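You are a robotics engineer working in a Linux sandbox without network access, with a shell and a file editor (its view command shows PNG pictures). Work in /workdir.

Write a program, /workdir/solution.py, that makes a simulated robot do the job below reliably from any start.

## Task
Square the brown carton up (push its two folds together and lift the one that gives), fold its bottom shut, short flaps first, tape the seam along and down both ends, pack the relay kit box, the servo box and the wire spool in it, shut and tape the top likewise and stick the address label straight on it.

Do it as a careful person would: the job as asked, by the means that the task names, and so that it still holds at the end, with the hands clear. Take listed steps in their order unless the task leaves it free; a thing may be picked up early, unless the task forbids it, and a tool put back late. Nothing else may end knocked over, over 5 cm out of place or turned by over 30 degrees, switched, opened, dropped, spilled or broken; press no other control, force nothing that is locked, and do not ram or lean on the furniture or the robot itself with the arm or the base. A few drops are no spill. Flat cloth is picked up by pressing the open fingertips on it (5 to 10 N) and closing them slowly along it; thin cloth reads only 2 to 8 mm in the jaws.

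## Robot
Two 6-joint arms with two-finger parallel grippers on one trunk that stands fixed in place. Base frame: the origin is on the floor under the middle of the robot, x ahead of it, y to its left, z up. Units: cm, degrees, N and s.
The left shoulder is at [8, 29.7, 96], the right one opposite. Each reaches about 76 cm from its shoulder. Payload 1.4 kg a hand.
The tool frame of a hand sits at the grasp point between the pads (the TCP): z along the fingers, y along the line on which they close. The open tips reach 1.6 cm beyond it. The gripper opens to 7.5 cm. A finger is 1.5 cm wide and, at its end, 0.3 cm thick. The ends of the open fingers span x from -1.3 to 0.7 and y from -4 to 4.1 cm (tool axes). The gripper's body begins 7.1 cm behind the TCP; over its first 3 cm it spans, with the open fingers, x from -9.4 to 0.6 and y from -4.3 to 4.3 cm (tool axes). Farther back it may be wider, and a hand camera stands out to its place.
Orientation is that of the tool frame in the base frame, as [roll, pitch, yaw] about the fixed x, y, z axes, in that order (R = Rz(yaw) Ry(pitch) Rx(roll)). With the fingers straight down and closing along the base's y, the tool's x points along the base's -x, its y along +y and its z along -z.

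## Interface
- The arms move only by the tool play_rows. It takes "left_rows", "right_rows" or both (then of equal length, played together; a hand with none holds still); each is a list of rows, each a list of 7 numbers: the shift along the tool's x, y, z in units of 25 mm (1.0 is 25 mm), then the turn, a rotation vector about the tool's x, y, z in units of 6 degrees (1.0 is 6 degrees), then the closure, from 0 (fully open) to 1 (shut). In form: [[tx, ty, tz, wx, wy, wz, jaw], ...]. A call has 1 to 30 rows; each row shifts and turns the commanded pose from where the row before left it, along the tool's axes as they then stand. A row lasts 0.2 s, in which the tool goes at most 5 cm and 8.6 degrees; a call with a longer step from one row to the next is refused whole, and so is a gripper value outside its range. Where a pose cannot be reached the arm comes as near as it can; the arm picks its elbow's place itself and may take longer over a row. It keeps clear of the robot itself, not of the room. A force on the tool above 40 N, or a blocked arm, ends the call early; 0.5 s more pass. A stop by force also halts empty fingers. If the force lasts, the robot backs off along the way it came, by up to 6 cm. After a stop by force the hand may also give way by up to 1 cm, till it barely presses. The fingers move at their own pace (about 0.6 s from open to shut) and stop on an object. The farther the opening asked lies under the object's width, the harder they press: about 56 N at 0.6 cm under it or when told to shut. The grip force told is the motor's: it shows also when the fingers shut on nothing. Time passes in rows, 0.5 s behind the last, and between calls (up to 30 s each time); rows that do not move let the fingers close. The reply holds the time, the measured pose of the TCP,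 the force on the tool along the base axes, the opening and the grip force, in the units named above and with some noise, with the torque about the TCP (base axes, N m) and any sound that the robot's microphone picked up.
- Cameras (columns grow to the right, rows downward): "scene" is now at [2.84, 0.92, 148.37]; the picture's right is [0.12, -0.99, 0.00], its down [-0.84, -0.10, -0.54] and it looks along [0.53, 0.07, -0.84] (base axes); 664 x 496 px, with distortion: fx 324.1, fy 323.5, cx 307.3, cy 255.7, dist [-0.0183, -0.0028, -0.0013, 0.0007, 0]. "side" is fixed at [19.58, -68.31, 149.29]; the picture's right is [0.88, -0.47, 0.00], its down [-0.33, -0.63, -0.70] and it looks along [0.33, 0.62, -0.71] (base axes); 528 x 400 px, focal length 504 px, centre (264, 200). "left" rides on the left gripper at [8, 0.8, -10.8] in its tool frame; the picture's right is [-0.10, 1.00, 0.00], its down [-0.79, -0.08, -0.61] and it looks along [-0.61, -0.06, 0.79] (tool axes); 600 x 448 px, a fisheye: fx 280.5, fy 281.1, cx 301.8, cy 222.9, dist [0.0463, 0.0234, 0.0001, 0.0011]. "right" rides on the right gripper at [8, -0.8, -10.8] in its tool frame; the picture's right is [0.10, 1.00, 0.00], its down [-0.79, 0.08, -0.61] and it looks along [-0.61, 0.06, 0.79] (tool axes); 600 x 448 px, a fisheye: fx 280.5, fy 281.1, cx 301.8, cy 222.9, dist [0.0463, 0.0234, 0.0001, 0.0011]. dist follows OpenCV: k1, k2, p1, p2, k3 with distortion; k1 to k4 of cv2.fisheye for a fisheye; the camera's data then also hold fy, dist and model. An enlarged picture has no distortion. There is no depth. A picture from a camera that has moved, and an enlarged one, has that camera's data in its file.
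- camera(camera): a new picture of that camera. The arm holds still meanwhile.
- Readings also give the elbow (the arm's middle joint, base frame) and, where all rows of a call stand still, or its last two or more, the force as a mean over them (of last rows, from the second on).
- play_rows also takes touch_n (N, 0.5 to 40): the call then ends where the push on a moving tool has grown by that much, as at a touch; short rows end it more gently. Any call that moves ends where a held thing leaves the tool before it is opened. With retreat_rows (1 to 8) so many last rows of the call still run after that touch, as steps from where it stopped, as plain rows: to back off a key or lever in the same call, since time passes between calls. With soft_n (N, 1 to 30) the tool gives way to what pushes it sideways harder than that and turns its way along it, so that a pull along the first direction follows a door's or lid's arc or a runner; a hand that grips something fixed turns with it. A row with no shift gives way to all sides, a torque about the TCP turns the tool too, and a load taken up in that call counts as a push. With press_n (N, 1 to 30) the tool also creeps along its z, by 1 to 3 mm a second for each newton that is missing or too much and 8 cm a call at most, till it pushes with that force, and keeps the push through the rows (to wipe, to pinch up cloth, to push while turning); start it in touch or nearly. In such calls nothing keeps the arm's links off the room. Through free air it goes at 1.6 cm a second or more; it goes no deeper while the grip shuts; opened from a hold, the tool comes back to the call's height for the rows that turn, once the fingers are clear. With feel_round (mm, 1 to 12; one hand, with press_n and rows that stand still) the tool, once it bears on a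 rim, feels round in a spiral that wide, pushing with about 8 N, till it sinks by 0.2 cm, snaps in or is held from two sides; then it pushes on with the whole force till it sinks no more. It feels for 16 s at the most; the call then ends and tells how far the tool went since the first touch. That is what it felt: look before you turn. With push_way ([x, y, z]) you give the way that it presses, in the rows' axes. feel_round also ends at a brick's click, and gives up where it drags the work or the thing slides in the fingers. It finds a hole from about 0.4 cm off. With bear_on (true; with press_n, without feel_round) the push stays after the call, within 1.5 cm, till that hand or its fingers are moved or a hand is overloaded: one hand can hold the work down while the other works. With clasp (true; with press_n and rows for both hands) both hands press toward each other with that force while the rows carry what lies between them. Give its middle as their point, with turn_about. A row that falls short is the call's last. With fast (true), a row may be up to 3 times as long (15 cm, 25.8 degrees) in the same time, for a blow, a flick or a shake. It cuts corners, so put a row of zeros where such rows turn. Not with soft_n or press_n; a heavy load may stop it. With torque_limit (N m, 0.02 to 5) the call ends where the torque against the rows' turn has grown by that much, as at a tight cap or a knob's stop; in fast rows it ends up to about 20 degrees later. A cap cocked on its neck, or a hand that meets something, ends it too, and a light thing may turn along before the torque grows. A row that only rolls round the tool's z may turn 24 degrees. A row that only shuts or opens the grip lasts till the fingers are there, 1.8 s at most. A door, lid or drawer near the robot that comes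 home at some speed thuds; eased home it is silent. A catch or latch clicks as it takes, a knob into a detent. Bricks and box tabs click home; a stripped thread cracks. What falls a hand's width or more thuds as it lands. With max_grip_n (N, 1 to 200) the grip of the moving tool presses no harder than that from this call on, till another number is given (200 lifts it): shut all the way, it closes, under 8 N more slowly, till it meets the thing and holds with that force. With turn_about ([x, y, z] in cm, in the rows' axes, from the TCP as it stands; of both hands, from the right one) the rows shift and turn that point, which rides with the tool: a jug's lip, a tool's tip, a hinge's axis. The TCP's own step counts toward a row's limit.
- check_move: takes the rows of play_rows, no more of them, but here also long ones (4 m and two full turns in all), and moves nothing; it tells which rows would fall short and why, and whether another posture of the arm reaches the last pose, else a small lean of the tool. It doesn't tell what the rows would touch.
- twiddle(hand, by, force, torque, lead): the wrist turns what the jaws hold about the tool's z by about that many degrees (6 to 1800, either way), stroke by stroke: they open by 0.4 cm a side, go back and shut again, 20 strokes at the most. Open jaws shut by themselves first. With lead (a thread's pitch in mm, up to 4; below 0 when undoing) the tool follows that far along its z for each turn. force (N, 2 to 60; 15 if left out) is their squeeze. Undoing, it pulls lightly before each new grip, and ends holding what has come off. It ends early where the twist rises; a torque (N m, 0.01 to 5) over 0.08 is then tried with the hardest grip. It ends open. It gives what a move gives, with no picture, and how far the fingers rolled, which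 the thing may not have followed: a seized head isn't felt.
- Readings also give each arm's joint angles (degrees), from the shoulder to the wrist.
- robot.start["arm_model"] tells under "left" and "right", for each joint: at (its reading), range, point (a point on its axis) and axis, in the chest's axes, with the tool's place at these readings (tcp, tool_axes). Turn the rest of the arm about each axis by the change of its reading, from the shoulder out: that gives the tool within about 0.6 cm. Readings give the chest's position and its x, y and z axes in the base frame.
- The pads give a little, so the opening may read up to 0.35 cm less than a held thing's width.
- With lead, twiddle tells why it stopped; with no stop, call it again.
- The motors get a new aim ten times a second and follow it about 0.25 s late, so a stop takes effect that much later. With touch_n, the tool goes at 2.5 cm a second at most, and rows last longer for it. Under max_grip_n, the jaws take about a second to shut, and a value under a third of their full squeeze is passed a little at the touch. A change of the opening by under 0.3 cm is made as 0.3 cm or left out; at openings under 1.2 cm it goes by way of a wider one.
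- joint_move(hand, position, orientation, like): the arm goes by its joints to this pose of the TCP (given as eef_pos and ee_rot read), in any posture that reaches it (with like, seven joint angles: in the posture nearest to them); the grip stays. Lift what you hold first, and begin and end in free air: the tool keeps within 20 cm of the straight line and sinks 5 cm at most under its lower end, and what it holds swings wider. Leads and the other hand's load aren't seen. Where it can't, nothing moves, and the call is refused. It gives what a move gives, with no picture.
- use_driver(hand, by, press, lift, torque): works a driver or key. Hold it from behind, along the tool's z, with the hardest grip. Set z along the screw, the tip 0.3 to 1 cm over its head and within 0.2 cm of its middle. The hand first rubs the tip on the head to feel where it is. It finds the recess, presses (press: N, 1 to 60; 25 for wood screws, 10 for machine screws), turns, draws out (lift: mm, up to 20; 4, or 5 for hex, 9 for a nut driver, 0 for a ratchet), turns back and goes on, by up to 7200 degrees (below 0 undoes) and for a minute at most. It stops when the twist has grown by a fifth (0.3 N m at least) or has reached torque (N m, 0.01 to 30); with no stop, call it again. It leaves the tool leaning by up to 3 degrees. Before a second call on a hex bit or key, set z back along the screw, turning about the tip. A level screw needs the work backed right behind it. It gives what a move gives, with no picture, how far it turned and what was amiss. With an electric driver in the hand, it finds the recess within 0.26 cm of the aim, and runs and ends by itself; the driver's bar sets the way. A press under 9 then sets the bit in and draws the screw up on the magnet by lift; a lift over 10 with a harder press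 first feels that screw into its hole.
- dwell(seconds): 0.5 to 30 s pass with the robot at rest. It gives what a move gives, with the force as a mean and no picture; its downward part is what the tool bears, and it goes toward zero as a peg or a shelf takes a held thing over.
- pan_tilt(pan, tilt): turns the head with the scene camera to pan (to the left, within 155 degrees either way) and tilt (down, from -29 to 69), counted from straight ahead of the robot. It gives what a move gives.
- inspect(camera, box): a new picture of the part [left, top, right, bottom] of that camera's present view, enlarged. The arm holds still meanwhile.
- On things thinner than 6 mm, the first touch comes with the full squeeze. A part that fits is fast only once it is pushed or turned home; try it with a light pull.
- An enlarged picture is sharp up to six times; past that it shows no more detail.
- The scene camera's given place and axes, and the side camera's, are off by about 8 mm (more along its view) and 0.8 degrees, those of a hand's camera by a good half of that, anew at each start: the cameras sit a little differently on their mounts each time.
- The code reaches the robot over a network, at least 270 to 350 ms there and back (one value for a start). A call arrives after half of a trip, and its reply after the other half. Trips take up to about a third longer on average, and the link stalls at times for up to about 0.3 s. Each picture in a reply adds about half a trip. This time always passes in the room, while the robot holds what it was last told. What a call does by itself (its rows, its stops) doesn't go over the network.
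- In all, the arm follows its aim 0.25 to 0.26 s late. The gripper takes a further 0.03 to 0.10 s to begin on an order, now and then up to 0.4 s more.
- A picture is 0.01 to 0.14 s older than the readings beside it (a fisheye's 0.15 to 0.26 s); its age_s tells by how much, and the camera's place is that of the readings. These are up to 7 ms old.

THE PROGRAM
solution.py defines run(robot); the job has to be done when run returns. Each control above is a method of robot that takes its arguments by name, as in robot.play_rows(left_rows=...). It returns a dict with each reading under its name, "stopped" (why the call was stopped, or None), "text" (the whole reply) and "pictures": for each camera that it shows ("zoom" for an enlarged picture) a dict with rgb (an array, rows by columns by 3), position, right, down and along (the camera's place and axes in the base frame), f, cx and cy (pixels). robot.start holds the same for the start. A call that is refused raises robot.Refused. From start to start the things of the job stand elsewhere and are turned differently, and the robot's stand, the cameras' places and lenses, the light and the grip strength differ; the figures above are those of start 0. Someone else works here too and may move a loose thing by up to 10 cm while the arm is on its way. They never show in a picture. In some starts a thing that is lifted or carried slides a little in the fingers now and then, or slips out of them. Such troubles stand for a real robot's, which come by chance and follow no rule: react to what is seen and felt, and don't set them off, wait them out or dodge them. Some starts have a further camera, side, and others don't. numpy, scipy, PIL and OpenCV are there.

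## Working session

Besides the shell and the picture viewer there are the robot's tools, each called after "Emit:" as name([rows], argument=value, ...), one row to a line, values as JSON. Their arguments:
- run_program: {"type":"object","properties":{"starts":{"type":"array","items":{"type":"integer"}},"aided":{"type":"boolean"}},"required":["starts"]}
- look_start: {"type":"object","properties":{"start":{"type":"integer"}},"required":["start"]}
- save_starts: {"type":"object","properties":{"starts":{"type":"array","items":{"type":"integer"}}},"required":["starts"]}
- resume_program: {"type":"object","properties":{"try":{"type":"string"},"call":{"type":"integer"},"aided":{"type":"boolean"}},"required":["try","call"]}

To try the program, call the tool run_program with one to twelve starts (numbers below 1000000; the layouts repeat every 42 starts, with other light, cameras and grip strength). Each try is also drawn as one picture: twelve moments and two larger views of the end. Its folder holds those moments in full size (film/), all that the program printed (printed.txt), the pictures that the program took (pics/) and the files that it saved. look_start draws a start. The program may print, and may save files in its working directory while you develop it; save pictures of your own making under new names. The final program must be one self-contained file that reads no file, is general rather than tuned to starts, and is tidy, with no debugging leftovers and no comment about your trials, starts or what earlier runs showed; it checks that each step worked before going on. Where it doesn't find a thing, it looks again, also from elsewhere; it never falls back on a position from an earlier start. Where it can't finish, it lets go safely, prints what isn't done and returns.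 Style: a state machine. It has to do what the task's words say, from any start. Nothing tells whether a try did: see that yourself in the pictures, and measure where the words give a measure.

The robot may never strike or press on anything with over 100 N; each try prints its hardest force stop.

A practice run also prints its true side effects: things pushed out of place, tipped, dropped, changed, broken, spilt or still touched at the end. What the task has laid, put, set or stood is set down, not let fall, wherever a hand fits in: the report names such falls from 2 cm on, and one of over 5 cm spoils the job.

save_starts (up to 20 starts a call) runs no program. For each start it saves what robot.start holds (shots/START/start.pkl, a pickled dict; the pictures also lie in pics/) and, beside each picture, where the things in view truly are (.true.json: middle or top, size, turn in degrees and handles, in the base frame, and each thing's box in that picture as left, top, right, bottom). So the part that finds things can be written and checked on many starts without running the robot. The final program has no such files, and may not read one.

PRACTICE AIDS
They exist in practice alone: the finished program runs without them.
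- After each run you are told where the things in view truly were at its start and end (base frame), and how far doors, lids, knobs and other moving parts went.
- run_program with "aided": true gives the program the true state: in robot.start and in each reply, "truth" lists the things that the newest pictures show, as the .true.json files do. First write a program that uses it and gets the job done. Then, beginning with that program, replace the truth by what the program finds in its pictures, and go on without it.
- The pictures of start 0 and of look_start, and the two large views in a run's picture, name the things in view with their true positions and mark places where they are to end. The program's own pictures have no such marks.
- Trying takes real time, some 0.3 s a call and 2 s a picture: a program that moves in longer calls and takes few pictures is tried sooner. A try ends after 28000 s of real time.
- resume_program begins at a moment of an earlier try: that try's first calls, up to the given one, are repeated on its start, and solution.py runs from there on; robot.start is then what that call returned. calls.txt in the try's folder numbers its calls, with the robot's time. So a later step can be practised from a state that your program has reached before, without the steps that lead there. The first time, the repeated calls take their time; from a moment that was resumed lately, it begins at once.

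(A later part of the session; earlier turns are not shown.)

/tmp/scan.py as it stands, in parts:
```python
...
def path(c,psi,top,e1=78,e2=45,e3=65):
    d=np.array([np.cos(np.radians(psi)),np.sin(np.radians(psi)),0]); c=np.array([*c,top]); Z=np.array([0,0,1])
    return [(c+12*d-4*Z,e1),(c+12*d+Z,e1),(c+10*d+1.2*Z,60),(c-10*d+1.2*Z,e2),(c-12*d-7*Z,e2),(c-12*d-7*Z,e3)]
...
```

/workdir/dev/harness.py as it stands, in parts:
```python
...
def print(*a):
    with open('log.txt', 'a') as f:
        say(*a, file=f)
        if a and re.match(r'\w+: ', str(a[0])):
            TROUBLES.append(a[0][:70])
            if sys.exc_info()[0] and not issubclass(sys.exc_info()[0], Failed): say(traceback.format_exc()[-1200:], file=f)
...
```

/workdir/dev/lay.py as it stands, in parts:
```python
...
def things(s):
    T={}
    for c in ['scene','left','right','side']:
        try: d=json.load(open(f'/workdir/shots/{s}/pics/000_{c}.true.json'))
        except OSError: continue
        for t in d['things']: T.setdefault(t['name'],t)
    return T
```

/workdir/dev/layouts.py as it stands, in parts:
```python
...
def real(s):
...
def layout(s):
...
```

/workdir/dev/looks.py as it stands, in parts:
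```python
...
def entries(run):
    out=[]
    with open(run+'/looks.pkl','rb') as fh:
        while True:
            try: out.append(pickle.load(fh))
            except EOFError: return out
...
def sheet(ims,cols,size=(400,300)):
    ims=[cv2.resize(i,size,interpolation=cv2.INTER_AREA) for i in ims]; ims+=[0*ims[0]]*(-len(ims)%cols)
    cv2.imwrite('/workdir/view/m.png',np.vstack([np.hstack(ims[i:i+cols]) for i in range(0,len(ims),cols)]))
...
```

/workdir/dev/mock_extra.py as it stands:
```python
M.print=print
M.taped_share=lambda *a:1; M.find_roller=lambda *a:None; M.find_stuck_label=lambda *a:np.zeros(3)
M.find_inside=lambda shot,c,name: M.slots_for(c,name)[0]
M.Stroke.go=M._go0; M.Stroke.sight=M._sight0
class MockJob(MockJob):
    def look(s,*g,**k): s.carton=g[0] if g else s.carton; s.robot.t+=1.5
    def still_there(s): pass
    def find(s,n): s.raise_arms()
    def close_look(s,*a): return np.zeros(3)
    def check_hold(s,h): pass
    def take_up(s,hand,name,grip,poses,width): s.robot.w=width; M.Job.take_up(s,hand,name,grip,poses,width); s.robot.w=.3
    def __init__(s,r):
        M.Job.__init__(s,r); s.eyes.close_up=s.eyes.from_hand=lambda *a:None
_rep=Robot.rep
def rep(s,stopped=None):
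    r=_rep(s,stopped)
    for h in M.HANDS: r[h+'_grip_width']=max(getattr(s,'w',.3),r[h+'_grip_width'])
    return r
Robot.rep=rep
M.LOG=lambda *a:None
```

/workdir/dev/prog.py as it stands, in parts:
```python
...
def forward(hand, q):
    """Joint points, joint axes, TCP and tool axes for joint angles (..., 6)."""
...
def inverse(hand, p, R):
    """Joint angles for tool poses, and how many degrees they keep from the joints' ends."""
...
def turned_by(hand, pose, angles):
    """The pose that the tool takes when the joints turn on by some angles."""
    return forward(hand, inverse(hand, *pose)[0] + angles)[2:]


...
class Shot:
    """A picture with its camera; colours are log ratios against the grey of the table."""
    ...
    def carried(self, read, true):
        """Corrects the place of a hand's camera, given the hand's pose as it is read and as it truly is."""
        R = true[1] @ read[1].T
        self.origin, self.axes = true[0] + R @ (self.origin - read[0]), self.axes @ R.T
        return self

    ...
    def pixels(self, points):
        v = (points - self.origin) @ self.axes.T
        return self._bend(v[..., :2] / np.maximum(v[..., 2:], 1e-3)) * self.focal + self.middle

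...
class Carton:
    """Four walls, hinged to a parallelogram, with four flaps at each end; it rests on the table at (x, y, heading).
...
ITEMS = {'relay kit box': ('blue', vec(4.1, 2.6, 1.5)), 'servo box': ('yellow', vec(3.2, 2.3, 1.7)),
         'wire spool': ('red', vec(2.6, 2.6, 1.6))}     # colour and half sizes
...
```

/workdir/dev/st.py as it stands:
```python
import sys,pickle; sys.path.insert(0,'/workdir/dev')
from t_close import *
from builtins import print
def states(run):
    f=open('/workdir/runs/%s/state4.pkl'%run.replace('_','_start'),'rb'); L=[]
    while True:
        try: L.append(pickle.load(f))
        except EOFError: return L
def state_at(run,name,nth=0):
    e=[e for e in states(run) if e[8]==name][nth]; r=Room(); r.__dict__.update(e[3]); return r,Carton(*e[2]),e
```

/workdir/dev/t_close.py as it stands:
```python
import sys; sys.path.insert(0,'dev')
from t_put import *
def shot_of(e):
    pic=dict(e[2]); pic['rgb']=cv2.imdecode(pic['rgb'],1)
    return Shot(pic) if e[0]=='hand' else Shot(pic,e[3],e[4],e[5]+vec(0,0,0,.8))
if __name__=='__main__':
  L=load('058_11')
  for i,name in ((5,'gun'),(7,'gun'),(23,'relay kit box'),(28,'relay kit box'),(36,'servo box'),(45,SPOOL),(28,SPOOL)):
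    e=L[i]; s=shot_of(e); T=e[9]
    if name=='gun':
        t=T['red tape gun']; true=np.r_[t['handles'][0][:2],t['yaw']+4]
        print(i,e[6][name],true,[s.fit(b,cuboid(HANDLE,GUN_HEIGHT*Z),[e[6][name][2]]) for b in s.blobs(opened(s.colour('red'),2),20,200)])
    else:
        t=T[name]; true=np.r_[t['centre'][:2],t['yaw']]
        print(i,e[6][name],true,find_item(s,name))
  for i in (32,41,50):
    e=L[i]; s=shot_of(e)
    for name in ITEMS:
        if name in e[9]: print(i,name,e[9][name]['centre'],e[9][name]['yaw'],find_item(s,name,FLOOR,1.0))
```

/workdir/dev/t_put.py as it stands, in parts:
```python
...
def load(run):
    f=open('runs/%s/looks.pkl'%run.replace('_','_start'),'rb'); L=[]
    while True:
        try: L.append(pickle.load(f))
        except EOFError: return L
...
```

View /workdir/view/m.png

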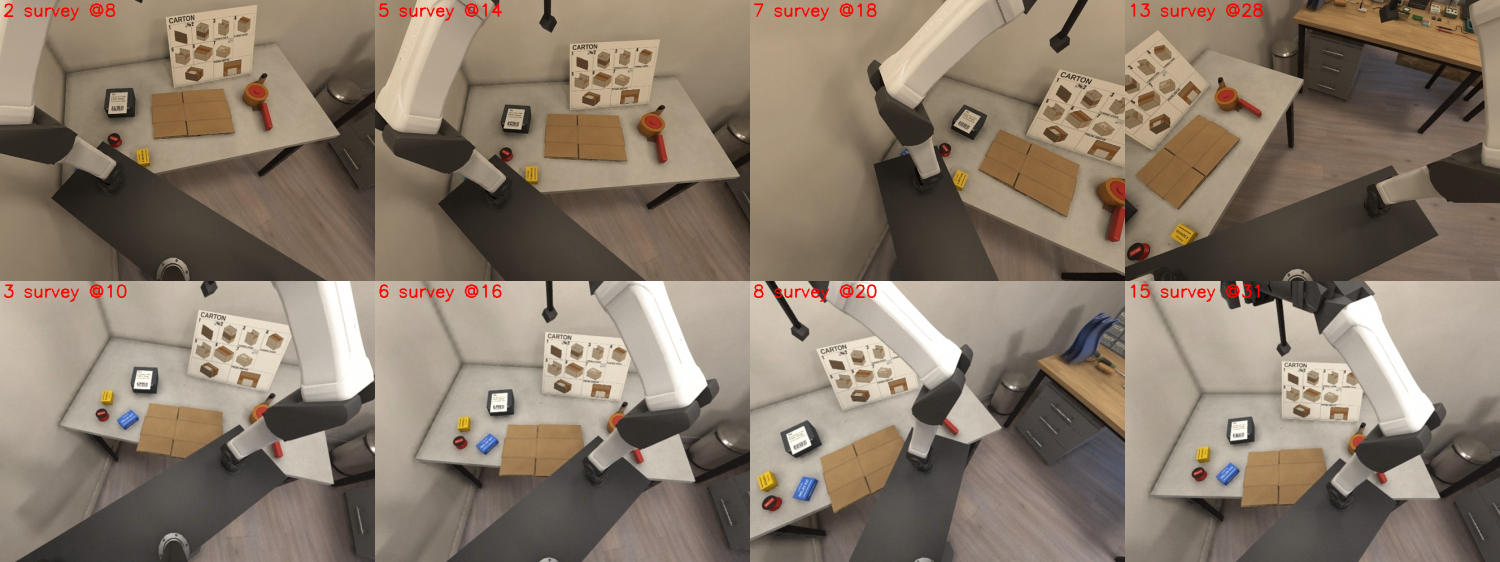

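Emit:
run_program(starts=[1,10,4], aided=true)

```text
start 1: the program ran to its end; ended at 115 s after 49 calls; force stops 0; side effects: none; picture: runs/070_start1/film.png
truly, at the start (base frame, cm): relay kit box middle [48.1, 17.3, 75.5], turned -75.0 degrees; brown carton inside top [49.4, -6.6, 81.8], turned -108.0 degrees; servo box middle [38.6, 17.2, 75.7], turned 132.0 degrees; wire spool middle [33.8, 4.4, 75.6], turned 9.0 degrees; address label middle [60.1, 17.9, 81.5], turned -90.0 degrees; brown carton back bottom flap middle [40.6, -19.5, 75.1], turned to 0.0 degrees (shut 90.0, open 0.0); brown carton left bottom flap middle [46.4, -2.5, 74.8], turned to 0.0 degrees (shut 90.0, open 0.0); brown carton right bottom flap middle [40.1, -22.5, 74.4], turned to -0.0 degrees (shut 90.0, open 0.0); brown carton front bottom flap middle [45.2, -5.3, 74.2], turned to 0.0 degrees (shut 90.0, open 0.0); label feeder middle [62.7, 17.9, 77.7], turned -90.0 degrees; brown carton back wall middle [49.1, -22.2, 75.1], turned to 178.0 degrees (shut 90.0, open 0.0); brown carton left wall middle [54.5, -5.1, 74.8], turned to 2.0 degrees (shut 90.0, open 0.0); brown carton right wall middle [48.1, -25.1, 74.4], turned to 2.0 degrees (shut 90.0, open 0.0); brown carton back top flap middle [57.5, -25.0, 75.1], turned to 0.0 degrees (shut 90.0, open 0.0); brown carton left top flap middle [62.6, -7.7, 74.8], turned to 0.0 degrees (shut 90.0, open 0.0); brown carton front top flap middle [62.1, -10.7, 74.2], turned to 0.0 degrees (shut 90.0, open 0.0)
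truly, at the end (base frame, cm): brown carton middle [53.6, -8.0, 74.2], turned -108.0 degrees; relay kit box middle [48.1, 17.3, 75.5], turned -75.0 degrees; brown carton inside top [49.4, -6.6, 81.8], turned -108.0 degrees; servo box middle [38.6, 17.2, 75.7], turned 132.0 degrees; wire spool middle [33.8, 4.4, 75.6], turned 9.0 degrees; address label middle [60.1, 17.9, 81.5], turned -90.0 degrees
truly, parts that move: brown carton back bottom flap turns from 90 (shut) to 0 (open) degrees: 0 at the start, 0 to 0 on the way, 0 at the end; brown carton left bottom flap turns from 90 (shut) to 0 (open) degrees: 0 at the start, 0 to 0 on the way, 0 at the end; brown carton right bottom flap turns from 90 (shut) to 0 (open) degrees: -0 at the start, -0 to -0 on the way, -0 at the end; brown carton front bottom flap turns from 90 (shut) to 0 (open) degrees: 0 at the start, 0 to 0 on the way, 0 at the end; brown carton back wall turns from 90 (shut) to 0 (open) degrees: 178 at the start, 178 to 178 on the way, 178 at the end; brown carton left wall turns from 90 (shut) to 0 (open) degrees: 2 at the start, 2 to 2 on the way, 2 at the end; brown carton right wall turns from 90 (shut) to 0 (open) degrees: 2 at the start, 2 to 2 on the way, 2 at the end; brown carton back top flap turns from 90 (shut) to 0 (open) degrees: 0 at the start, 0 to 0 on the way, 0 at the end
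end park_gun False []

start 10: the program ran to its end; ended at 122 s after 50 calls; force stops 0; side effects: none; picture: runs/070_start10/film.png
truly, at the start (base frame, cm): brown carton middle [37.9, -4.9, 74.2], turned -85.0 degrees; relay kit box middle [44.9, 36.7, 75.5], turned 142.0 degrees; brown carton inside top [33.5, -5.2, 81.8], turned -85.0 degrees; servo box middle [36.4, 17.6, 75.7], turned 147.0 degrees; wire spool middle [47.2, 18.3, 75.6], turned 147.0 degrees; address label middle [56.6, 14.5, 81.5], turned -99.0 degrees; brown carton left bottom flap middle [29.2, -2.6, 74.8], turned to 0.0 degrees (shut 90.0, open 0.0); brown carton front bottom flap middle [29.1, -5.6, 74.2], turned to 0.0 degrees (shut 90.0, open 0.0); brown carton left wall middle [37.7, -1.9, 74.8], turned to 2.0 degrees (shut 90.0, open 0.0); brown carton back bottom flap middle [30.4, -20.6, 75.1], turned to 0.0 degrees (shut 90.0, open 0.0); brown carton back wall middle [39.2, -19.8, 75.1], turned to 178.0 degrees (shut 90.0, open 0.0); brown carton right bottom flap middle [31.0, -23.5, 74.4], turned to -0.0 degrees (shut 90.0, open 0.0); brown carton left top flap middle [46.1, -1.1, 74.8], turned to 0.0 degrees (shut 90.0, open 0.0); brown carton front top flap middle [46.8, -4.1, 74.2], turned to 0.0 degrees (shut 90.0, open 0.0); brown carton right wall middle [39.5, -22.8, 74.4], turned to 2.0 degrees (shut 90.0, open 0.0); label feeder middle [59.2, 14.1, 77.7], turned -99.0 degrees
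truly, at the end (base frame, cm): brown carton middle [37.9, -4.9, 74.2], turned -85.0 degrees; relay kit box middle [44.9, 36.7, 75.5], turned 142.0 degrees; brown carton inside top [33.5, -5.2, 81.8], turned -85.0 degrees; servo box middle [36.4, 17.6, 75.7], turned 147.0 degrees; wire spool middle [47.2, 18.3, 75.6], turned 147.0 degrees; address label middle [56.6, 14.5, 81.5], turned -99.0 degrees
truly, parts that move: brown carton left bottom flap turns from 90 (shut) to 0 (open) degrees: 0 at the start, 0 to 0 on the way, 0 at the end; brown carton front bottom flap turns from 90 (shut) to 0 (open) degrees: 0 at the start, 0 to 0 on the way, 0 at the end; brown carton left wall turns from 90 (shut) to 0 (open) degrees: 2 at the start, 2 to 2 on the way, 2 at the end; brown carton back bottom flap turns from 90 (shut) to 0 (open) degrees: 0 at the start, 0 to 0 on the way, 0 at the end; brown carton back wall turns from 90 (shut) to 0 (open) degrees: 178 at the start, 178 to 178 on the way, 178 at the end; brown carton right bottom flap turns from 90 (shut) to 0 (open) degrees: -0 at the start, -0 to -0 on the way, -0 at the end; brown carton left top flap turns from 90 (shut) to 0 (open) degrees: 0 at the start, 0 to 0 on the way, 0 at the end; brown carton front top flap turns from 90 (shut) to 0 (open) degrees: 0 at the start, 0 to 0 on the way, 0 at the end
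end park_gun False []

start 4: the program ran to its end; ended at 123 s after 49 calls; force stops 0; side effects: none; picture: runs/070_start4/film.png
truly, at the start (base frame, cm): brown carton middle [35.7, -1.9, 74.2], turned -77.0 degrees; relay kit box middle [44.3, 20.9, 75.5], turned 175.0 degrees; brown carton inside top [31.3, -2.9, 81.8], turned -77.0 degrees; servo box middle [42.4, 31.6, 75.7], turned -139.0 degrees; wire spool middle [29.9, 36.4, 75.6], turned 130.0 degrees; address label middle [55.3, 20.9, 81.5], turned -96.0 degrees; brown carton left bottom flap middle [26.8, -0.8, 74.8], turned to 0.0 degrees (shut 90.0, open 0.0); brown carton front bottom flap middle [27.0, -3.8, 74.2], turned to 0.0 degrees (shut 90.0, open 0.0); brown carton left wall middle [35.0, 1.0, 74.8], turned to 2.0 degrees (shut 90.0, open 0.0); brown carton back bottom flap middle [30.3, -18.5, 75.1], turned to 0.0 degrees (shut 90.0, open 0.0); brown carton left top flap middle [43.3, 2.9, 74.8], turned to 0.0 degrees (shut 90.0, open 0.0); brown carton back wall middle [39.0, -16.5, 75.1], turned to 178.0 degrees (shut 90.0, open 0.0); brown carton front top flap middle [44.4, 0.0, 74.2], turned to 0.0 degrees (shut 90.0, open 0.0); brown carton right bottom flap middle [31.4, -21.3, 74.4], turned to -0.0 degrees (shut 90.0, open 0.0); brown carton right wall middle [39.6, -19.5, 74.4], turned to 2.0 degrees (shut 90.0, open 0.0); brown carton back top flap middle [47.6, -14.6, 75.1], turned to 0.0 degrees (shut 90.0, open 0.0)
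truly, at the end (base frame, cm): brown carton middle [35.7, -1.9, 74.2], turned -77.0 degrees; relay kit box middle [44.3, 20.9, 75.5], turned 175.0 degrees; brown carton inside top [31.3, -2.9, 81.8], turned -77.0 degrees; servo box middle [42.4, 31.6, 75.7], turned -139.0 degrees; wire spool middle [29.9, 36.4, 75.6], turned 130.0 degrees; address label middle [55.3, 20.9, 81.5], turned -96.0 degrees
truly, parts that move: brown carton left bottom flap turns from 90 (shut) to 0 (open) degrees: 0 at the start, 0 to 0 on the way, 0 at the end; brown carton front bottom flap turns from 90 (shut) to 0 (open) degrees: 0 at the start, 0 to 0 on the way, 0 at the end; brown carton left wall turns from 90 (shut) to 0 (open) degrees: 2 at the start, 2 to 2 on the way, 2 at the end; brown carton back bottom flap turns from 90 (shut) to 0 (open) degrees: 0 at the start, 0 to 0 on the way, 0 at the end; brown carton left top flap turns from 90 (shut) to 0 (open) degrees: 0 at the start, 0 to 0 on the way, 0 at the end; brown carton back wall turns from 90 (shut) to 0 (open) degrees: 178 at the start, 178 to 178 on the way, 178 at the end; brown carton front top flap turns from 90 (shut) to 0 (open) degrees: 0 at the start, 0 to 0 on the way, 0 at the end; brown carton right bottom flap turns from 90 (shut) to 0 (open) degrees: -0 at the start, -0 to -0 on the way, -0 at the end
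end park_gun False []
```

```bash
cd /workdir && cat runs/070_*/log.txt; cat > dev/t_cal2.py <<'E'
import sys,pickle; sys.path.insert(0,'/workdir/dev')
from looks import *
from st import states
from builtins import print
for st in (1,10,4):
    out,model=pickle.load(open('/workdir/runs/069_start%d/err.pkl'%st,'rb'))
    hand=out[0][0]; dq=states('070_%d'%st)[-1][9][hand]
    P=np.array([o[3][0] for o in out]); R=np.array([o[3][1] for o in out]); T=np.array([o[5]['centre'] for o in out]); tilt=np.array([o[5].get('tilt',0) for o in out])
    qi=inverse(hand,P,R)[0]
    for name,d in (('none',0*dq),('cal',dq)):
        _,_,p,RR=forward(hand,qi+d); loc=np.einsum('nij,ni->nj',RR,T-p)
        print(st,name,'item in tool',loc.mean(0),'std',loc.std(0),'rms',np.sqrt(loc.var(0).sum()).round(2), 'first10',loc[:10].mean(0),loc[:10].std(0))
E
python3 dev/t_cal2.py; python3 dev/looks.py 070_1 | cut -c1-700
```

```text
survey @1 t=1
  see [  51.4  -15.3 -107.8] t90 c2 f[0 0 0 0 0 0 0 0] off [-0.3  0.1 -0.9]
calibrate @12 t=20
  errors [-2.2  0.9 -1.   4.5 -2.2  2.  -0.1 -0.6  0.2 -0.1 -0.   0. ] [0. 0. 0. 0. 0. 0. 0. 0. 0. 0. 0. 0.]
calibrate @29 t=61
  errors [-2.2  0.9 -1.   4.5 -2.2  2.  -0.1 -0.6  0.2 -0.1 -0.   0. ] [-1.1 -1.1  0.6  2.2 -1.2 -2.4  0.2 -0.8  0.2 -0.6 -0.1 -0.1]
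calibrate @47 t=109
  errors [-2.2  0.9 -1.   4.5 -2.2  2.  -0.1 -0.6  0.2 -0.1 -0.   0. ] [-1.1 -1.1  0.6  2.2 -1.2 -2.4  0.2 -0.8  0.2 -0.6 -0.1 -0.1]
end park_gun @48 t=110 real=136 cpu=15
survey @1 t=0
calibrate @12 t=19
  errors [-1.3  0.8 -0.2  0.8 -1.8 -2.  -0.1 -0.1  0.5 -0.2 -0.2 -0.1] [0. 0. 0. 0. 0. 0. 0. 0. 0. 0. 0. 0.]
calibrate @30 t=65
  errors [-1.3  0.8 -0.2  0.8 -1.8 -2.  -0.1 -0.1  0.5 -0.2 -0.2 -0.1] [-0.6  2.3  0.1 -4.5 -1.8  3.9  0.1  0.6 -1.4 -0.5  0.1  0.2]
calibrate @48 t=117
  errors [-1.3  0.8 -0.2  0.8 -1.8 -2.  -0.1 -0.1  0.5 -0.2 -0.2 -0.1] [-0.6  2.3  0.1 -4.5 -1.8  3.9  0.1  0.6 -1.4 -0.5  0.1  0.2]
end park_gun @49 t=118 real=137 cpu=13
survey @1 t=0
calibrate @12 t=19
  errors [-1.7  0.3  0.5  0.5 -3.  -3.1 -0.5  0.2 -0.2 -0.  -0.5 -0.1] [0. 0. 0. 0. 0. 0. 0. 0. 0. 0. 0. 0.]
calibrate @29 t=63
  errors [-1.7  0.3  0.5  0.5 -3.  -3.1 -0.5  0.2 -0.2 -0.  -0.5 -0.1] [ 0.2  0.2  0.2 -0.4  1.3  2.4 -0.2 -0.2 -0.8  0.1 -0.1  0. ]
calibrate @47 t=118
  errors [-1.7  0.3  0.5  0.5 -3.  -3.1 -0.5  0.2 -0.2 -0.  -0.5 -0.1] [ 0.2  0.2  0.2 -0.4  1.3  2.4 -0.2 -0.2 -0.8  0.1 -0.1  0. ]
end park_gun @48 t=119 real=143 cpu=15
1 none item in tool [ 0.8 -0.3  2.5] std [1.  1.  0.9] rms 1.69 first10 [1.1 0.  1.7] [1.2 0.7 0.5]
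1 cal item in tool [ 0.3 -0.1  2.6] std [0.5 0.7 0.6] rms 1.01 first10 [ 0.5 -0.3  2. ] [0.5 0.5 0.2]
10 none item in tool [-0.2  0.1  1.6] std [0.3 0.3 0.4] rms 0.59 first10 [-0.1  0.1  1.5] [0.3 0.2 0.4]
10 cal item in tool [-0.4 -0.1  1.3] std [0.2 0.2 0.1] rms 0.35 first10 [-0.3 -0.2  1.3] [0.2 0.2 0.1]
4 none item in tool [0.2 0.  2.4] std [0.4 0.4 0.6] rms 0.78 first10 [0.4 0.1 1.9] [0.3 0.3 0.5]
4 cal item in tool [ 0.  -0.1  2.1] std [0.3 0.3 0.3] rms 0.47 first10 [ 0.1 -0.2  1.9] [0.3 0.1 0.1]
070_1 0:survey@4W 1:survey@6W 2:survey@8W 3:survey@10W 4:survey@11 5:calibrate@14H 6:calibrate@16H 7:calibrate@18H 8:calibrate@20H 9:calibrate@22H 10:calibrate@24H 11:calibrate@26H 12:calibrate@28 13:calibrate@32H 14:calibrate@34H 15:calibrate@36H 16:calibrate@38H 17:calibrate@40H 18:calibrate@42H 19:calibrate@44H 20:calibrate@46
```

```bash
cd /workdir && cat > /tmp/t.py <<'E'
import sys; sys.path.insert(0,'/workdir/dev')
from looks import *
from st import states
from builtins import print
run=sys.argv[1]; E=entries('/workdir/runs/'+run.replace('_','_start')); S=states(run)[-1]; c=Carton(*S[2]); ims=[]
for e in E:
    if e[0]=='hand' and e[10]['cam']==sys.argv[2]:
        h=e[10]['cam']; pic=dict(e[2]); pic['rgb']=cv2.imdecode(pic['rgb'],1); rd=e[10]['read'][h]
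        sh=Shot(pic,S[10][h]).carried(rd,turned_by(h,rd,S[9][h])); im=pic['rgb'][:,:,::-1].copy()
        rim,out=sh.rim(c.points.reshape(-1,3),80)
        for p in sh.pixels(rim): cv2.circle(im,tuple(p.round().astype(int)),2,(0,255,0),-1)
        for p in Shot(pic).pixels(rim): cv2.circle(im,tuple(p.round().astype(int)),1,(0,0,255),-1)
        ims.append(im)
sheet(ims,4,(400,300))
E
python3 /tmp/t.py 070_10 right
```

```text
(no output)
```

View /workdir/view/m.png

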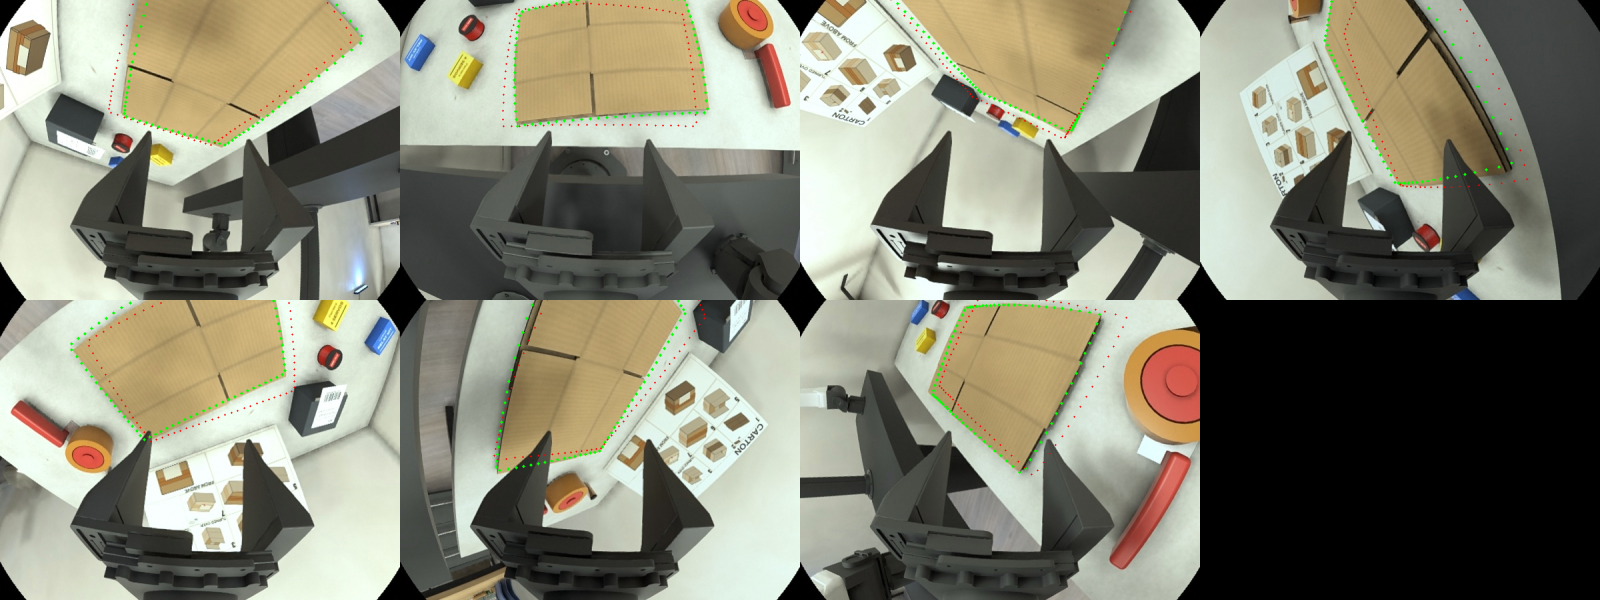

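```bash
cd /workdir; export OMP_NUM_THREADS=1; (timeout 560 python3 dev/mock2.py END $(seq 0 20) > /tmp/m1.txt 2>&1 &) ; timeout 560 python3 dev/mock2.py END $(seq 21 41) > /tmp/m2.txt 2>&1; sleep 5; cat /tmp/m1.txt /tmp/m2.txt | sed 's/ | \(park_gun\|true_up\|fetch_gun\|tape\|check_in\|put\|return_gun\|check_label\)//g; s/  */ /g; s/\. / /g' | cut -c1-900
```

```text
0 | square_up | stand_up [[ 41 -3 -78.] 1.8] | fold_short [[ 41 -3 -93.] 1.8] | fold_long [[ 41 -12 -47.] 1.5] | fold_long [[ 41 -12 -47.] 1.5] | fold_long [[ 41 -12 -47.] 1.9] | turn_over [[ 44 -9 -89.] 1.8] | stand_up | pick | shift [[ 44 -3 -88.] 2.0] | pick [[ 41 -3 -131.] 0.7] | pick | shift [[ 41 -3 -131.] 1.4] | pick | turn_round | pick [[ 41 0 -129.] 1.0] | pick | turn_round | pick [[ 41 0 -129.] 1.0] | pick | fold_short [[ 41 0 -129.] 1.8] | fold_long [[ 44 -12 -47.] 1.5] | fold_long [[ 44 -12 -47.] 1.5] | fold_long [[ 44 -12 -47.] 1.9] | peel [[ 44 -12 -47.] 1.7] | stickDone.
 t=1238 cpu=34
1 | square_up | square_up | stand_up [[ 44 -9 -108.] 1.7] | fold_short [[ 50 -6 -90.] 1.2] | fold_long [[ 41 -15 -49.] 1.3] | fold_long [[ 41 -15 -49.] 1.3] | fold_long [[ 41 -15 -49.] 1.9] | turn_over [[ 47 -12 -91.] 1.7] | stand_up | pick [[ 44 -6 -133.] 0.7] | pick | turn_round | pick [[ 44 -6 -133.] 0.9] | pick | turn_round | pick [[ 47 -3 -131.] 1.0] | pick | fold_short [[ 41 -3 -89.] 1.8] | fold_long [[ 41 -15 -49.] 1.3] | fold_long [[ 41 -15 -49.] 1.3] | fold_long [[ 41 -15 -49.] 1.6] | peel [[ 41 -15 -49.] 1.7] | stickDone.
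 t=1242 cpu=33
2 | square_up | stand_up [[ 44 -15 -108.] 0.5] | fold_short [[ 47 -9 -92.] 1.6] | fold_long [[ 44 -15 -49.] 0.7] | fold_long [[ 44 -15 -49.] 0.7] | fold_long [[ 44 -15 -49.] 1.9] | turn_over [[ 47 -12 -91.] 1.7] | stand_up | pick [[ 50 -3 -131.] 0.5] | pick | turn_round | pick [[ 47 -6 -133.] 0.7] | pick | turn_round | pick [[ 47 -3 -131.] 1.0] | pick | fold_short [[ 47 -3 -89.] 1.8] | fold_long [[ 47 -9 -45.] 1.5] | fold_long [[ 47 -9 -45.] 1.5] | fold_long [[ 47 -9 -45.] 1.9] | peel [[ 47 -9 -45.] 1.7] | stickDone.
 t=1230 cpu=36
3 | square_up | stand_up [[ 41 -3 -102.] 1.7] | fold_short [[ 41 -3 -117.] 1.4] | fold_long [[ 41 -15 -49.] 1.3] | fold_long [[ 41 -15 -49.] 1.3] | fold_long [[ 41 -15 -49.] 1.9] | turn_over [[ 44 -9 -89.] 1.8] | stand_up | pick [[ 41 -3 -131.] 0.7] | pick | turn_round | pick [[ 41 0 -129.] 1.2] | pick | shift [[ 41 0 -129.] 1.9] | pick | turn_round | pick [[ 41 0 -129.] 1.0] | pick | fold_short [[ 41 0 -129.] 1.8] | fold_long [[ 44 -12 -47.] 1.5] | fold_long [[ 44 -12 -47.] 1.5] | fold_long [[ 44 -12 -47.] 1.9] | peel [[ 44 -15 -49.] 1.0] | stickDone.
 t=1239 cpu=25
4 | square_up | stand_up (10s) [[ 35 -9 -88.] 1.8] | fold_short [[ 35 -9 -103.] 1.8] | fold_long [[ 41 -12 -47.] 1.5] | fold_long [[ 41 -12 -47.] 1.5] | fold_long [[ 41 -12 -47.] 1.9] | turn_over [[ 44 -9 -89.] 1.8] | stand_up | pick | shift [[ 38 -3 -88.] 2.0] | pick [[ 38 -6 -134.] 0.8] | pick | turn_round | pick [[ 38 0 -129.] 1.2] | pick | turn_round | pick [[ 38 0 -129.] 1.0] | pick | fold_short [[ 38 0 -129.] 1.8] | fold_long [[ 41 -15 -49.] 1.2] | fold_long [[ 41 -15 -49.] 1.2] | fold_long [[ 41 -15 -49.] 1.2] | peel [[ 41 -15 -49.] 1.7] | stickDone.
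 t=1220 cpu=32
5 | square_up | stand_up [[ 41 -6 -77.] 1.7] | fold_short [[ 41 -6 -107.] 1.6] | fold_long [[ 41 -12 -47.] 1.5] | fold_long [[ 41 -12 -47.] 1.5] | fold_long [[ 41 -12 -47.] 1.9] | turn_over [[ 41 -12 -92.] 1.8] | stand_up | pick | shift [[ 44 -12 -106.] 2.0] | pick [[ 44 -12 -106.] 0.4] | pick | turn_round | pick [[ 41 -6 -133.] 1.2] | pick | turn_round | pick [[ 41 0 -129.] 1.0] | pick | fold_short [[ 41 0 -129.] 1.8] | fold_long [[ 44 -12 -47.] 1.5] | fold_long [[ 44 -12 -47.] 1.5] | fold_long [[ 44 -12 -47.] 1.9]Traceback (most recent call last):
 File "/workdir/dev/mock2.py", line 40, in <module>
 try: st=getattr(job,st)()
 ~~~~~~~~~~~~~~~^^
 File "/workdir/solution.py", line 2305, in tape
 self.set_down(RIGHT)
 ~~~~~~~~~~~~~^^^^^^^
 File "/workdir/solution.py", line 1917, in set_down
 self.arms.travel({RIGHT: laden(gun_grasp(place, grip, 7), grip)})
 ~~~~~~~~~~~~~~~~^^^^^^^^^^^^^^^^^^^^^^^^^^^^^^^^^^^^^^^^^^^^^^^^^
 File "/workdir/solution.py", line 370, in travel
 if self.play(paths, None if jaw is None else dict.fromkeys(goals, jaw), (late, late)):
 ~~~~~~~~~^^^^^^^^^^^^^^^^^^^^^^^^^^^^^^^^^^^^^^^^^^^^^^^^^^^^^^^^^^^^^^^^^^^^^^^^^
 File "/workdir/solution.py", line 306, in play
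 self.reply = self.robot.play_rows(**{h + '_rows': r[first:first + 30] for h, r in rows.items()}, **options)
 ~~~~~~~~~~~~~~~~~~~~^^^^^^^^^^^^^^^^^^^^^^^^^^^^^^^^^^^^^^^^^^^^^^^^^^^^^^^^^^^^^^^^^^^^^^^^^^
 File "/workdir/dev/mock2.py", line 20, in play_rows
 assert np.linalg.norm(w[:3])<=2.001 and np.linalg.norm(w[3:6])<=8.6/6 and 0<=w[6]<=1,w
 ^^^^^^^^^^^^^^^^^^^^^^^^^^^^^^^^^^^^^^^^^^^^^^^^^^^^^^^^^^^^^^^^^^^^^^^^^^^^^
AssertionError: [-4.906145375136123, 1.506740901692696, -0.6623668073221557, -1.342851327299157, -1.8225657112743974, 10.311572007653487, 1.0]
21 | square_up | square_up | stand_up (7s) [[ 29 -24 -118.] 1.0] | fold_short [[ 32 -15 -100.] 1.7] | fold_long [[ 38 -18 -52.] 0.9] | fold_long [[ 38 -18 -52.] 0.9] | fold_long [[ 38 -18 -52.] 0.9] | turn_over [[ 38 -27 -101.] 1.2] | stand_up | pick [[ 32 -24 -112.] 0.8] | pick | shift [[ 32 -24 -112.] 1.2] | pick | turn_round | pick [[ 32 -24 -67.] 1.2] | pick | shift [[ 32 -24 -67.] 1.9] | pick | turn_round | pick [[ 32 -27 -109.] 1.0] | pick | fold_short [[ 32 -27 -109.] 0.7] | fold_long [[ 38 -15 -60.] 1.1] | fold_long [[ 38 -15 -60.] 1.1] | fold_long [[ 38 -15 -60.] 1.6] | peel [[ 35 -21 -55.] 1.5] | stickDone.
 t=1264 cpu=52
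22 | square_up | stand_up [[ 35 -6 -88.] 1.8] | fold_short [[ 35 -6 -103.] 1.8] | fold_long [[ 41 -12 -47.] 1.5] | fold_long [[ 41 -12 -47.] 1.5] | fold_long [[ 41 -12 -47.] 1.9] | turn_over [[ 44 -9 -89.] 1.8] | stand_up | pick [[ 38 -12 -138.] 0.8] (8s) | pick | turn_round | pick [[ 38 0 -129.] 1.2] | pick | turn_round | pick [[ 38 0 -129.] 1.0] | pick | fold_short [[ 38 0 -129.] 1.8] | fold_long [[ 41 -12 -47.] 1.6] | fold_long [[ 41 -12 -47.] 1.6] | fold_long [[ 41 -12 -47.] 1.6] | peel [[ 41 -12 -47.] 1.7] | stickDone.
 t=1202 cpu=39
23 | square_up | stand_up (7s) [[ 38 -3 -89.] 1.8] | fold_short [[ 38 -3 -119.] 1.7] | fold_long [[ 41 -12 -47.] 1.5] | fold_long [[ 41 -12 -47.] 1.5] | fold_long [[ 41 -12 -47.] 1.9] | turn_over [[ 44 -12 -91.] 1.6] | stand_up | pick [[ 35 -6 -134.] 0.8] | pick | turn_round | pick [[ 38 -6 -134.] 1.2] | pick | turn_round | pick [[ 35 -6 -134.] 0.9] | pick | fold_short [[ 35 -6 -134.] 1.8] | fold_long [[ 41 -12 -47.] 1.5] | fold_long [[ 41 -12 -47.] 1.5] | fold_long [[ 41 -12 -47.] 1.6] | peel [[ 41 -12 -47.] 1.7] | stickDone.
 t=1209 cpu=31
24 | square_up | stand_up [[ 41 -15 -107.] 1.0] | fold_short [[ 41 -15 -107.] 1.2] | fold_long [[ 44 -12 -47.] 1.2] | fold_long [[ 44 -12 -47.] 1.2] | fold_long [[ 44 -12 -47.] 1.9] | turn_over [[ 44 -12 -91.] 1.8] | stand_up | pick | shift [[ 44 -12 -106.] 0.8] | pick [[ 44 -9 -145.] 0.5] | pick | turn_round | pick [[ 44 -12 -147.] 0.4] | pick | turn_round | pick [[ 44 -3 -131.] 1.0] | pick | fold_short [[ 44 -3 -131.] 1.2] | fold_long [[ 44 -12 -47.] 1.5] | fold_long [[ 44 -12 -47.] 1.5] | fold_long [[ 44 -12 -47.] 1.9] | peel [[ 44 -15 -59.] 1.3] | stickDone.
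 t=1237 cpu=26
25 | square_up | stand_up [[ 41 -9 -103.] 1.7] | fold_short [[ 41 -9 -118.] 1.3] | fold_long [[ 41 -12 -47.] 1.5] | fold_long [[ 41 -12 -47.] 1.5] | fold_long [[ 41 -12 -47.] 1.9] | turn_over [[ 44 -9 -89.] 1.8] | stand_up | pick [[ 41 -12 -127.] 0.5] | pick | turn_round | pick [[ 44 -3 -131.] 1.2] | pick | turn_round | pick [[ 41 0 -129.] 1.0] | pick | fold_short [[ 41 0 -129.] 1.8] | fold_long [[ 44 -12 -47.] 1.5] | fold_long [[ 44 -12 -47.] 1.5] | fold_long [[ 44 -12 -47.] 1.9] | peel [[ 44 -12 -47.] 1.7] | stickDone.
 t=1185 cpu=30
26 | square_up | square_up | stand_up [[ 44 -12 -108.] 1.3] | fold_short [[ 50 -6 -90.] 1.2] | fold_long [[ 44 -15 -49.] 0.7] | fold_long [[ 41 -15 -49.] 1.3] | fold_long [[ 41 -15 -49.] 1.9] FAILED the gun cannot be taken in hand t=355 cpu=26
27 | square_up | square_up | stand_up [[ 44 15 -64.] 0.6] | fold_short [[ 44 15 -79.] 0.8] | fold_long FAILED there is no room to work on the carton t=248 cpu=40
28 | square_up | square_up | stand_up [[ 38 -3 -90.] 1.8] | fold_short [[ 38 -3 -106.] 1.8] | fold_long [[ 41 -12 -47.] 1.5] | fold_long [[ 41 -12 -47.] 1.5] | fold_long [[ 41 -12 -47.] 1.9] | turn_over [[ 44 -9 -89.] 1.4] | stand_up | pick | shift [[ 38 -3 -88.] 1.6] | pick [[ 35 -3 -142.] 0.2] (9s) | pick | turn_round | pick [[ 35 -3 -172.] 0.4] | pick | turn_round | pick [[ 38 -6 -134.] 1.0] | pick | fold_short [[ 38 -6 -134.] 1.8] | fold_long [[ 41 -15 -49.] 1.3] | fold_long [[ 41 -15 -49.] 1.3] | fold_long [[ 41 -15 -49.] 1.6] | peel [[ 41 -15 -49.] 1.4] | stickDone.
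 t=1205 cpu=30
29 | square_up | stand_up [[ 38 -15 -109.] 1.7] | fold_short [[ 38 -15 -124.] 0.9] | fold_long [[ 41 -15 -49.] 1.3] | fold_long [[ 41 -15 -49.] 1.3] | fold_long [[ 41 -15 -49.] 1.9] FAILED the gun cannot be taken in hand t=301 cpu=23
30 | square_up | square_up | stand_up [[ 38 -18 -113.] 1.2] | fold_short [[ 38 -12 -96.] 1.6] | fold_long [[ 41 -15 -49.] 1.3] | fold_long [[ 41 -15 -49.] 1.3] | fold_long [[ 41 -15 -49.] 1.9] FAILED the gun cannot be taken in hand t=345 cpu=24
31 | square_up | square_up | stand_up [[ 41 -3 -109.] 1.2] | fold_short [[ 41 -3 -109.] 1.6] | fold_long [[ 44 -12 -47.] 1.2] | fold_long [[ 44 -12 -47.] 1.2] | fold_long [[ 44 -12 -47.] 1.9] FAILED the gun cannot be taken in hand t=328 cpu=16
32 | square_up | stand_up [[ 35 -3 -76.] 1.9] | fold_short [[ 35 -3 -91.] 1.8] | fold_long [[ 41 -12 -47.] 1.5] | fold_long [[ 41 -12 -47.] 1.5] | fold_long [[ 41 -12 -47.] 1.9] | turn_over [[ 44 -9 -89.] 1.8] | stand_up | pick [[ 38 -6 -134.] 0.8] | pick | turn_round | pick [[ 38 -6 -134.] 1.2] | pick | turn_round | pick [[ 38 0 -129.] 1.0] | pick | fold_short [[ 38 0 -129.] 1.8] | fold_long [[ 41 -12 -47.] 1.6] | fold_long [[ 41 -12 -47.] 1.6] | fold_long [[ 41 -12 -47.] 1.6] | peel [[ 41 -12 -47.] 1.7] | stickDone.
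 t=1193 cpu=25
33 | square_up | square_up | stand_up [[ 38 -6 -84.] 1.8] | fold_short [[ 38 -6 -98.] 1.8] | fold_long [[ 41 -12 -47.] 1.5] | fold_long [[ 41 -12 -47.] 1.5] | fold_long [[ 41 -12 -47.] 1.9] | turn_over [[ 44 -9 -89.] 1.8] | stand_up | pick [[ 41 -9 -135.] 0.8] | pick | shift [[ 41 -9 -135.] 1.9] | pick | turn_round | pick [[ 41 -6 -133.] 1.2] | pick | turn_round | pick [[ 41 -6 -133.] 1.0] | pick | fold_short [[ 41 -6 -133.] 1.4] | fold_long [[ 41 -15 -49.] 1.3] | fold_long [[ 41 -15 -49.] 1.3] | fold_long [[ 41 -15 -49.] 1.6] | peel [[ 41 -15 -49.] 1.7] | stickDone.
 t=1247 cpu=20
34 | square_up | square_up | stand_up [[ 41 -9 -74.] 1.7] | fold_short [[ 41 -9 -90.] 1.7] | fold_long [[ 41 -12 -47.] 1.5] | fold_long [[ 41 -12 -47.] 1.5] | fold_long [[ 41 -12 -47.] 1.9] FAILED the gun cannot be taken in hand t=320 cpu=19
35 | square_up | stand_up [[ 35 -15 -98.] 1.7] | fold_short [[ 35 -15 -114.] 1.6] | fold_long [[ 41 -12 -47.] 1.5] | fold_long [[ 41 -12 -47.] 1.5] | fold_long [[ 41 -12 -47.] 1.9]Traceback (most recent call last):
 File "/workdir/dev/mock2.py", line 40, in <module>
 try: st=getattr(job,st)()
 ~~~~~~~~~~~~~~~^^
 File "/workdir/solution.py", line 2305, in tape
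 self.set_down(RIGHT)
 ~~~~~~~~~~~~~^^^^^^^
 File "/workdir/solution.py", line 1917, in set_down
 self.arms.travel({RIGHT: laden(gun_grasp(place, grip, 7), grip)})
 ~~~~~~~~~~~~~~~~^^^^^^^^^^^^^^^^^^^^^^^^^^^^^^^^^^^^^^^^^^^^^^^^^
 File "/workdir/solution.py", line 370, in travel
 if self.play(paths, None if jaw is None else dict.fromkeys(goals, jaw), (late, late)):
 ~~~~~~~~~^^^^^^^^^^^^^^^^^^^^^^^^^^^^^^^^^^^^^^^^^^^^^^^^^^^^^^^^^^^^^^^^^^^^^^^^^
 File "/workdir/solution.py", line 306, in play
 self.reply = self.robot.play_rows(**{h + '_rows': r[first:first + 30] for h, r in rows.items()}, **options)
 ~~~~~~~~~~~~~~~~~~~~^^^^^^^^^^^^^^^^^^^^^^^^^^^^^^^^^^^^^^^^^^^^^^^^^^^^^^^^^^^^^^^^^^^^^^^^^^
 File "/workdir/dev/mock2.py", line 20, in play_rows
 assert np.linalg.norm(w[:3])<=2.001 and np.linalg.norm(w[3:6])<=8.6/6 and 0<=w[6]<=1,w
 ^^^^^^^^^^^^^^^^^^^^^^^^^^^^^^^^^^^^^^^^^^^^^^^^^^^^^^^^^^^^^^^^^^^^^^^^^^^^^
AssertionError: [-1.2669834558553998, -5.3127893255788505, -1.7491984900013193, 3.9454483374633917, -2.5970084834334157, 3.954270358055832, 1.0]
```

```bash
cd /workdir && cat dev/lay.py; ls shots | tr '\n' ' '; cat > /tmp/t.py <<'E'
import sys,time,pickle,glob; sys.path.insert(0,'/workdir/dev')
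from layouts import *
for s in range(42):
    r,f=layout(s); T=lay.things(s)
    print(s,'real' if real(s) else 'gunT' if 'red tape gun' in T else 'FAKE','flat',f.place.round(),'edge',r.edge.round(),'gun',r.places['gun'].round(),'lab',r.places['label'].round(),*[r.places[n].round() for n in ITEMS])
E
python3 /tmp/t.py | sed 's/\. / /g; s/\.\]/]/g; s/  */ /g'
```

```text
"""true layouts from shots/"""
import json,glob,numpy as np
def things(s):
    T={}
    for c in ['scene','left','right','side']:
        try: d=json.load(open(f'/workdir/shots/{s}/pics/000_{c}.true.json'))
        except OSError: continue
        for t in d['things']: T.setdefault(t['name'],t)
    return T
0 1 10 11 12 13 14 15 16 17 18 19 2 20 21 22 23 24 25 26 27 28 29 3 30 31 32 33 34 35 36 37 38 39 4 40 41 42 43 5 6 7 8 9 0 real flat [ 46 -8 -68] edge [30 0 0] gun [ 43 -42 -8] lab [57 17 1] [ 44 27 150] [ 63 29 150] [ 34 23 127]
1 real flat [ 51 -15 -108] edge [31 -0 -1] gun [ 44 -46 17] lab [60 18 1] [ 48 17 103] [ 39 17 133] [34 4 -8]
2 real flat [ 52 -15 -94] edge [36 -1 -1] gun [ 50 -46 7] lab [70 13 21] [ 46 27 157] [41 9 90] [53 17 85]
3 real flat [ 45 -4 -97] edge [30 -0 -0] gun [ 46 -47 20] lab [65 8 11] [54 25 67] [43 26 39] [ 66 20 105]
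4 real flat [ 37 -9 -77] edge [21 -1 -1] gun [ 34 -39 9] lab [55 21 -5] [44 21 -6] [42 32 42] [30 36 54]
5 real flat [ 47 -19 -82] edge [30 -0 -1] gun [ 43 -46 -17] lab [66 10 4] [ 53 6 135] [ 39 15 166] [56 21 80]
6 real flat [ 40 -20 -85] edge [25 -0 -0] gun [ 36 -44 -3] lab [51 13 17] [36 9 60] [ 34 20 142] [49 29 82]
7 real flat [ 45 -12 172] edge [26 -0 -1] gun [ 37 -46 3] lab [56 13 1] [53 25 40] [ 40 10 135] [30 13 3]
8 real flat [ 49 -15 -104] edge [35 -0 -0] gun [ 50 -38 -9] lab [68 15 -5] [46 14 72] [53 24 90] [38 13 82]
9 FAKE flat [ 53 26 -53] edge [23 20 40] gun [66 -4 36] lab [35 53 36] [ 7 47 -60] [22 31 42] [ 22 46 102]
10 real flat [ 39 -13 -85] edge [21 -0 -1] gun [ 36 -47 15] lab [57 14 -9] [ 45 36 143] [ 37 17 150] [ 47 18 133]
11 real flat [ 45 -16 -90] edge [25 -0 -1] gun [ 37 -46 4] lab [56 12 1] [ 51 24 151] [31 17 7] [40 26 82]
12 real flat [ 43 -19 -100] edge [30 -0 -0] gun [ 45 -54 25] lab [65 12 -9] [43 8 27] [52 24 39] [42 27 77]
13 real flat [ 40 -16 -90] edge [21 0 0] gun [ 32 -47 7] lab [51 12 1] [41 8 3] [33 30 74] [29 6 18]
14 real flat [ 48 -15 -117] edge [30 -0 -0] gun [ 44 -40 -5] lab [ 63 22 -24] [ 41 9 149] [48 25 16] [ 36 29 137]
15 real flat [ 43 -14 -83] edge [21 0 0] gun [ 34 -49 25] lab [41 15 10] [50 29 60] [ 38 37 160] [27 24 22]
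16 FAKE flat [ 43 -13 -81] edge [26 0 0] gun [ 39 -45 12] lab [56 16 10] [43 15 63] [ 55 31 -83] [42 31 75]
17 FAKE flat [ 40 -9 -83] edge [24 0 0] gun [ 36 -41 12] lab [59 16 -8] [47 18 46] [ 38 37 -101] [54 30 31]
18 real flat [ 31 -15 -93] edge [21 -0 -0] gun [ 30 -42 4] lab [51 15 -1] [37 12 97] [27 13 54] [ 49 29 113]
19 gunT flat [ 40 -9 -85] edge [24 0 0] gun [ 41 -43 30] lab [ 59 21 -24] [ 45 23 159] [31 15 42] [36 25 98]
20 real flat [ 37 -13 -74] edge [21 -0 -1] gun [ 31 -43 -15] lab [43 16 6] [ 27 20 136] [31 10 22] [21 8 30]
21 gunT flat [ 30 -26 -132] edge [ 19 -17 -42] gun [ 3 -56 -29] lab [ 60 -24 -35] [ 48 -8 -79] [ 64 -5 149] [ 56 1 -105]
22 real flat [ 42 -11 -83] edge [21 -0 -1] gun [ 35 -36 -16] lab [53 20 -3] [35 17 97] [28 17 79] [ 40 29 147]
23 FAKE flat [ 40 -16 -90] edge [20 0 0] gun [ 36 -48 12] lab [50 12 0] [ 42 21 -92] [26 7 37] [27 27 25]
24 gunT flat [ 47 -16 -90] edge [32 0 0] gun [ 45 -42 2] lab [66 8 25] [ 55 9 -66] [ 41 9 -10] [ 37 18 134]
25 FAKE flat [ 50 -11 -90] edge [30 0 0] gun [ 46 -43 12] lab [60 18 0] [ 51 13 -76] [ 35 15 -153] [ 40 27 135]
26 FAKE flat [ 48 -14 -131] edge [25 0 0] gun [ 44 -46 12] lab [65 14 17] [ 47 16 -15] [ 34 1 -91] [ 37 9 179]
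27 FAKE flat [ 55 20 -26] edge [26 22 40] gun [72 0 53] lab [42 53 18] [ 19 45 -36] [ 26 35 122] [ 33 48 126]
28 real flat [ 37 -12 -69] edge [21 0 0] gun [ 36 -41 17] lab [41 20 4] [35 34 60] [25 20 88] [ 58 18 137]
29 FAKE flat [ 42 -18 -112] edge [22 0 0] gun [ 38 -50 12] lab [ 57 16 -10] [ 42 11 -83] [ 40 29 168] [ 32 9 112]
30 FAKE flat [ 48 -16 -97] edge [26 0 0] gun [ 44 -48 12] lab [56 12 0] [31 25 87] [40 6 -3] [45 26 29]
31 FAKE flat [ 52 -14 -75] edge [33 0 0] gun [ 51 -47 22] lab [66 16 4] [46 28 28] [56 21 19] [ 55 13 -80]
32 FAKE flat [ 42 -10 -82] edge [25 0 0] gun [ 38 -42 12] lab [63 26 17] [42 28 84] [ 40 16 -109] [51 27 -2]
33 FAKE flat [ 46 -17 -102] edge [28 0 0] gun [ 42 -49 12] lab [ 60 12 -12] [ 38 25 126] [ 47 12 134] [35 11 5]
34 FAKE flat [ 49 -16 -111] edge [29 0 0] gun [ 45 -48 12] lab [60 12 0] [51 14 5] [ 35 11 136] [ 59 24 -70]
35 FAKE flat [ 39 -17 -89] edge [24 0 0] gun [ 35 -49 12] lab [ 60 15 -35] [ 46 9 -103] [ 33 10 167] [ 36 21 -122]
36 FAKE flat [ 49 -18 -95] edge [33 0 0] gun [ 45 -50 12] lab [ 67 13 -39] [46 28 68] [44 15 72] [ 55 13 113]
37 FAKE flat [ 52 -20 -88] edge [37 0 0] gun [ 48 -52 12] lab [67 10 6] [ 43 7 -97] [ 43 19 -157] [ 53 8 101]
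38 FAKE flat [ 46 -15 -88] edge [24 0 0] gun [ 42 -47 12] lab [52 17 19] [40 12 83] [ 37 30 -163] [ 29 18 -153]
39 FAKE flat [ 44 -16 -90] edge [25 0 0] gun [ 40 -48 12] lab [56 12 0] [ 46 21 -139] [30 22 -2] [ 33 6 139]
40 real flat [ 38 -5 -98] edge [21 -0 -0] gun [ 28 -43 17] lab [ 45 29 -11] [ 34 21 162] [33 33 90] [ 22 30 134]
41 FAKE flat [ 39 -18 -103] edge [20 0 0] gun [ 35 -50 12] lab [ 60 14 -29] [ 38 7 -64] [ 35 32 -86] [ 47 17 -89]
```

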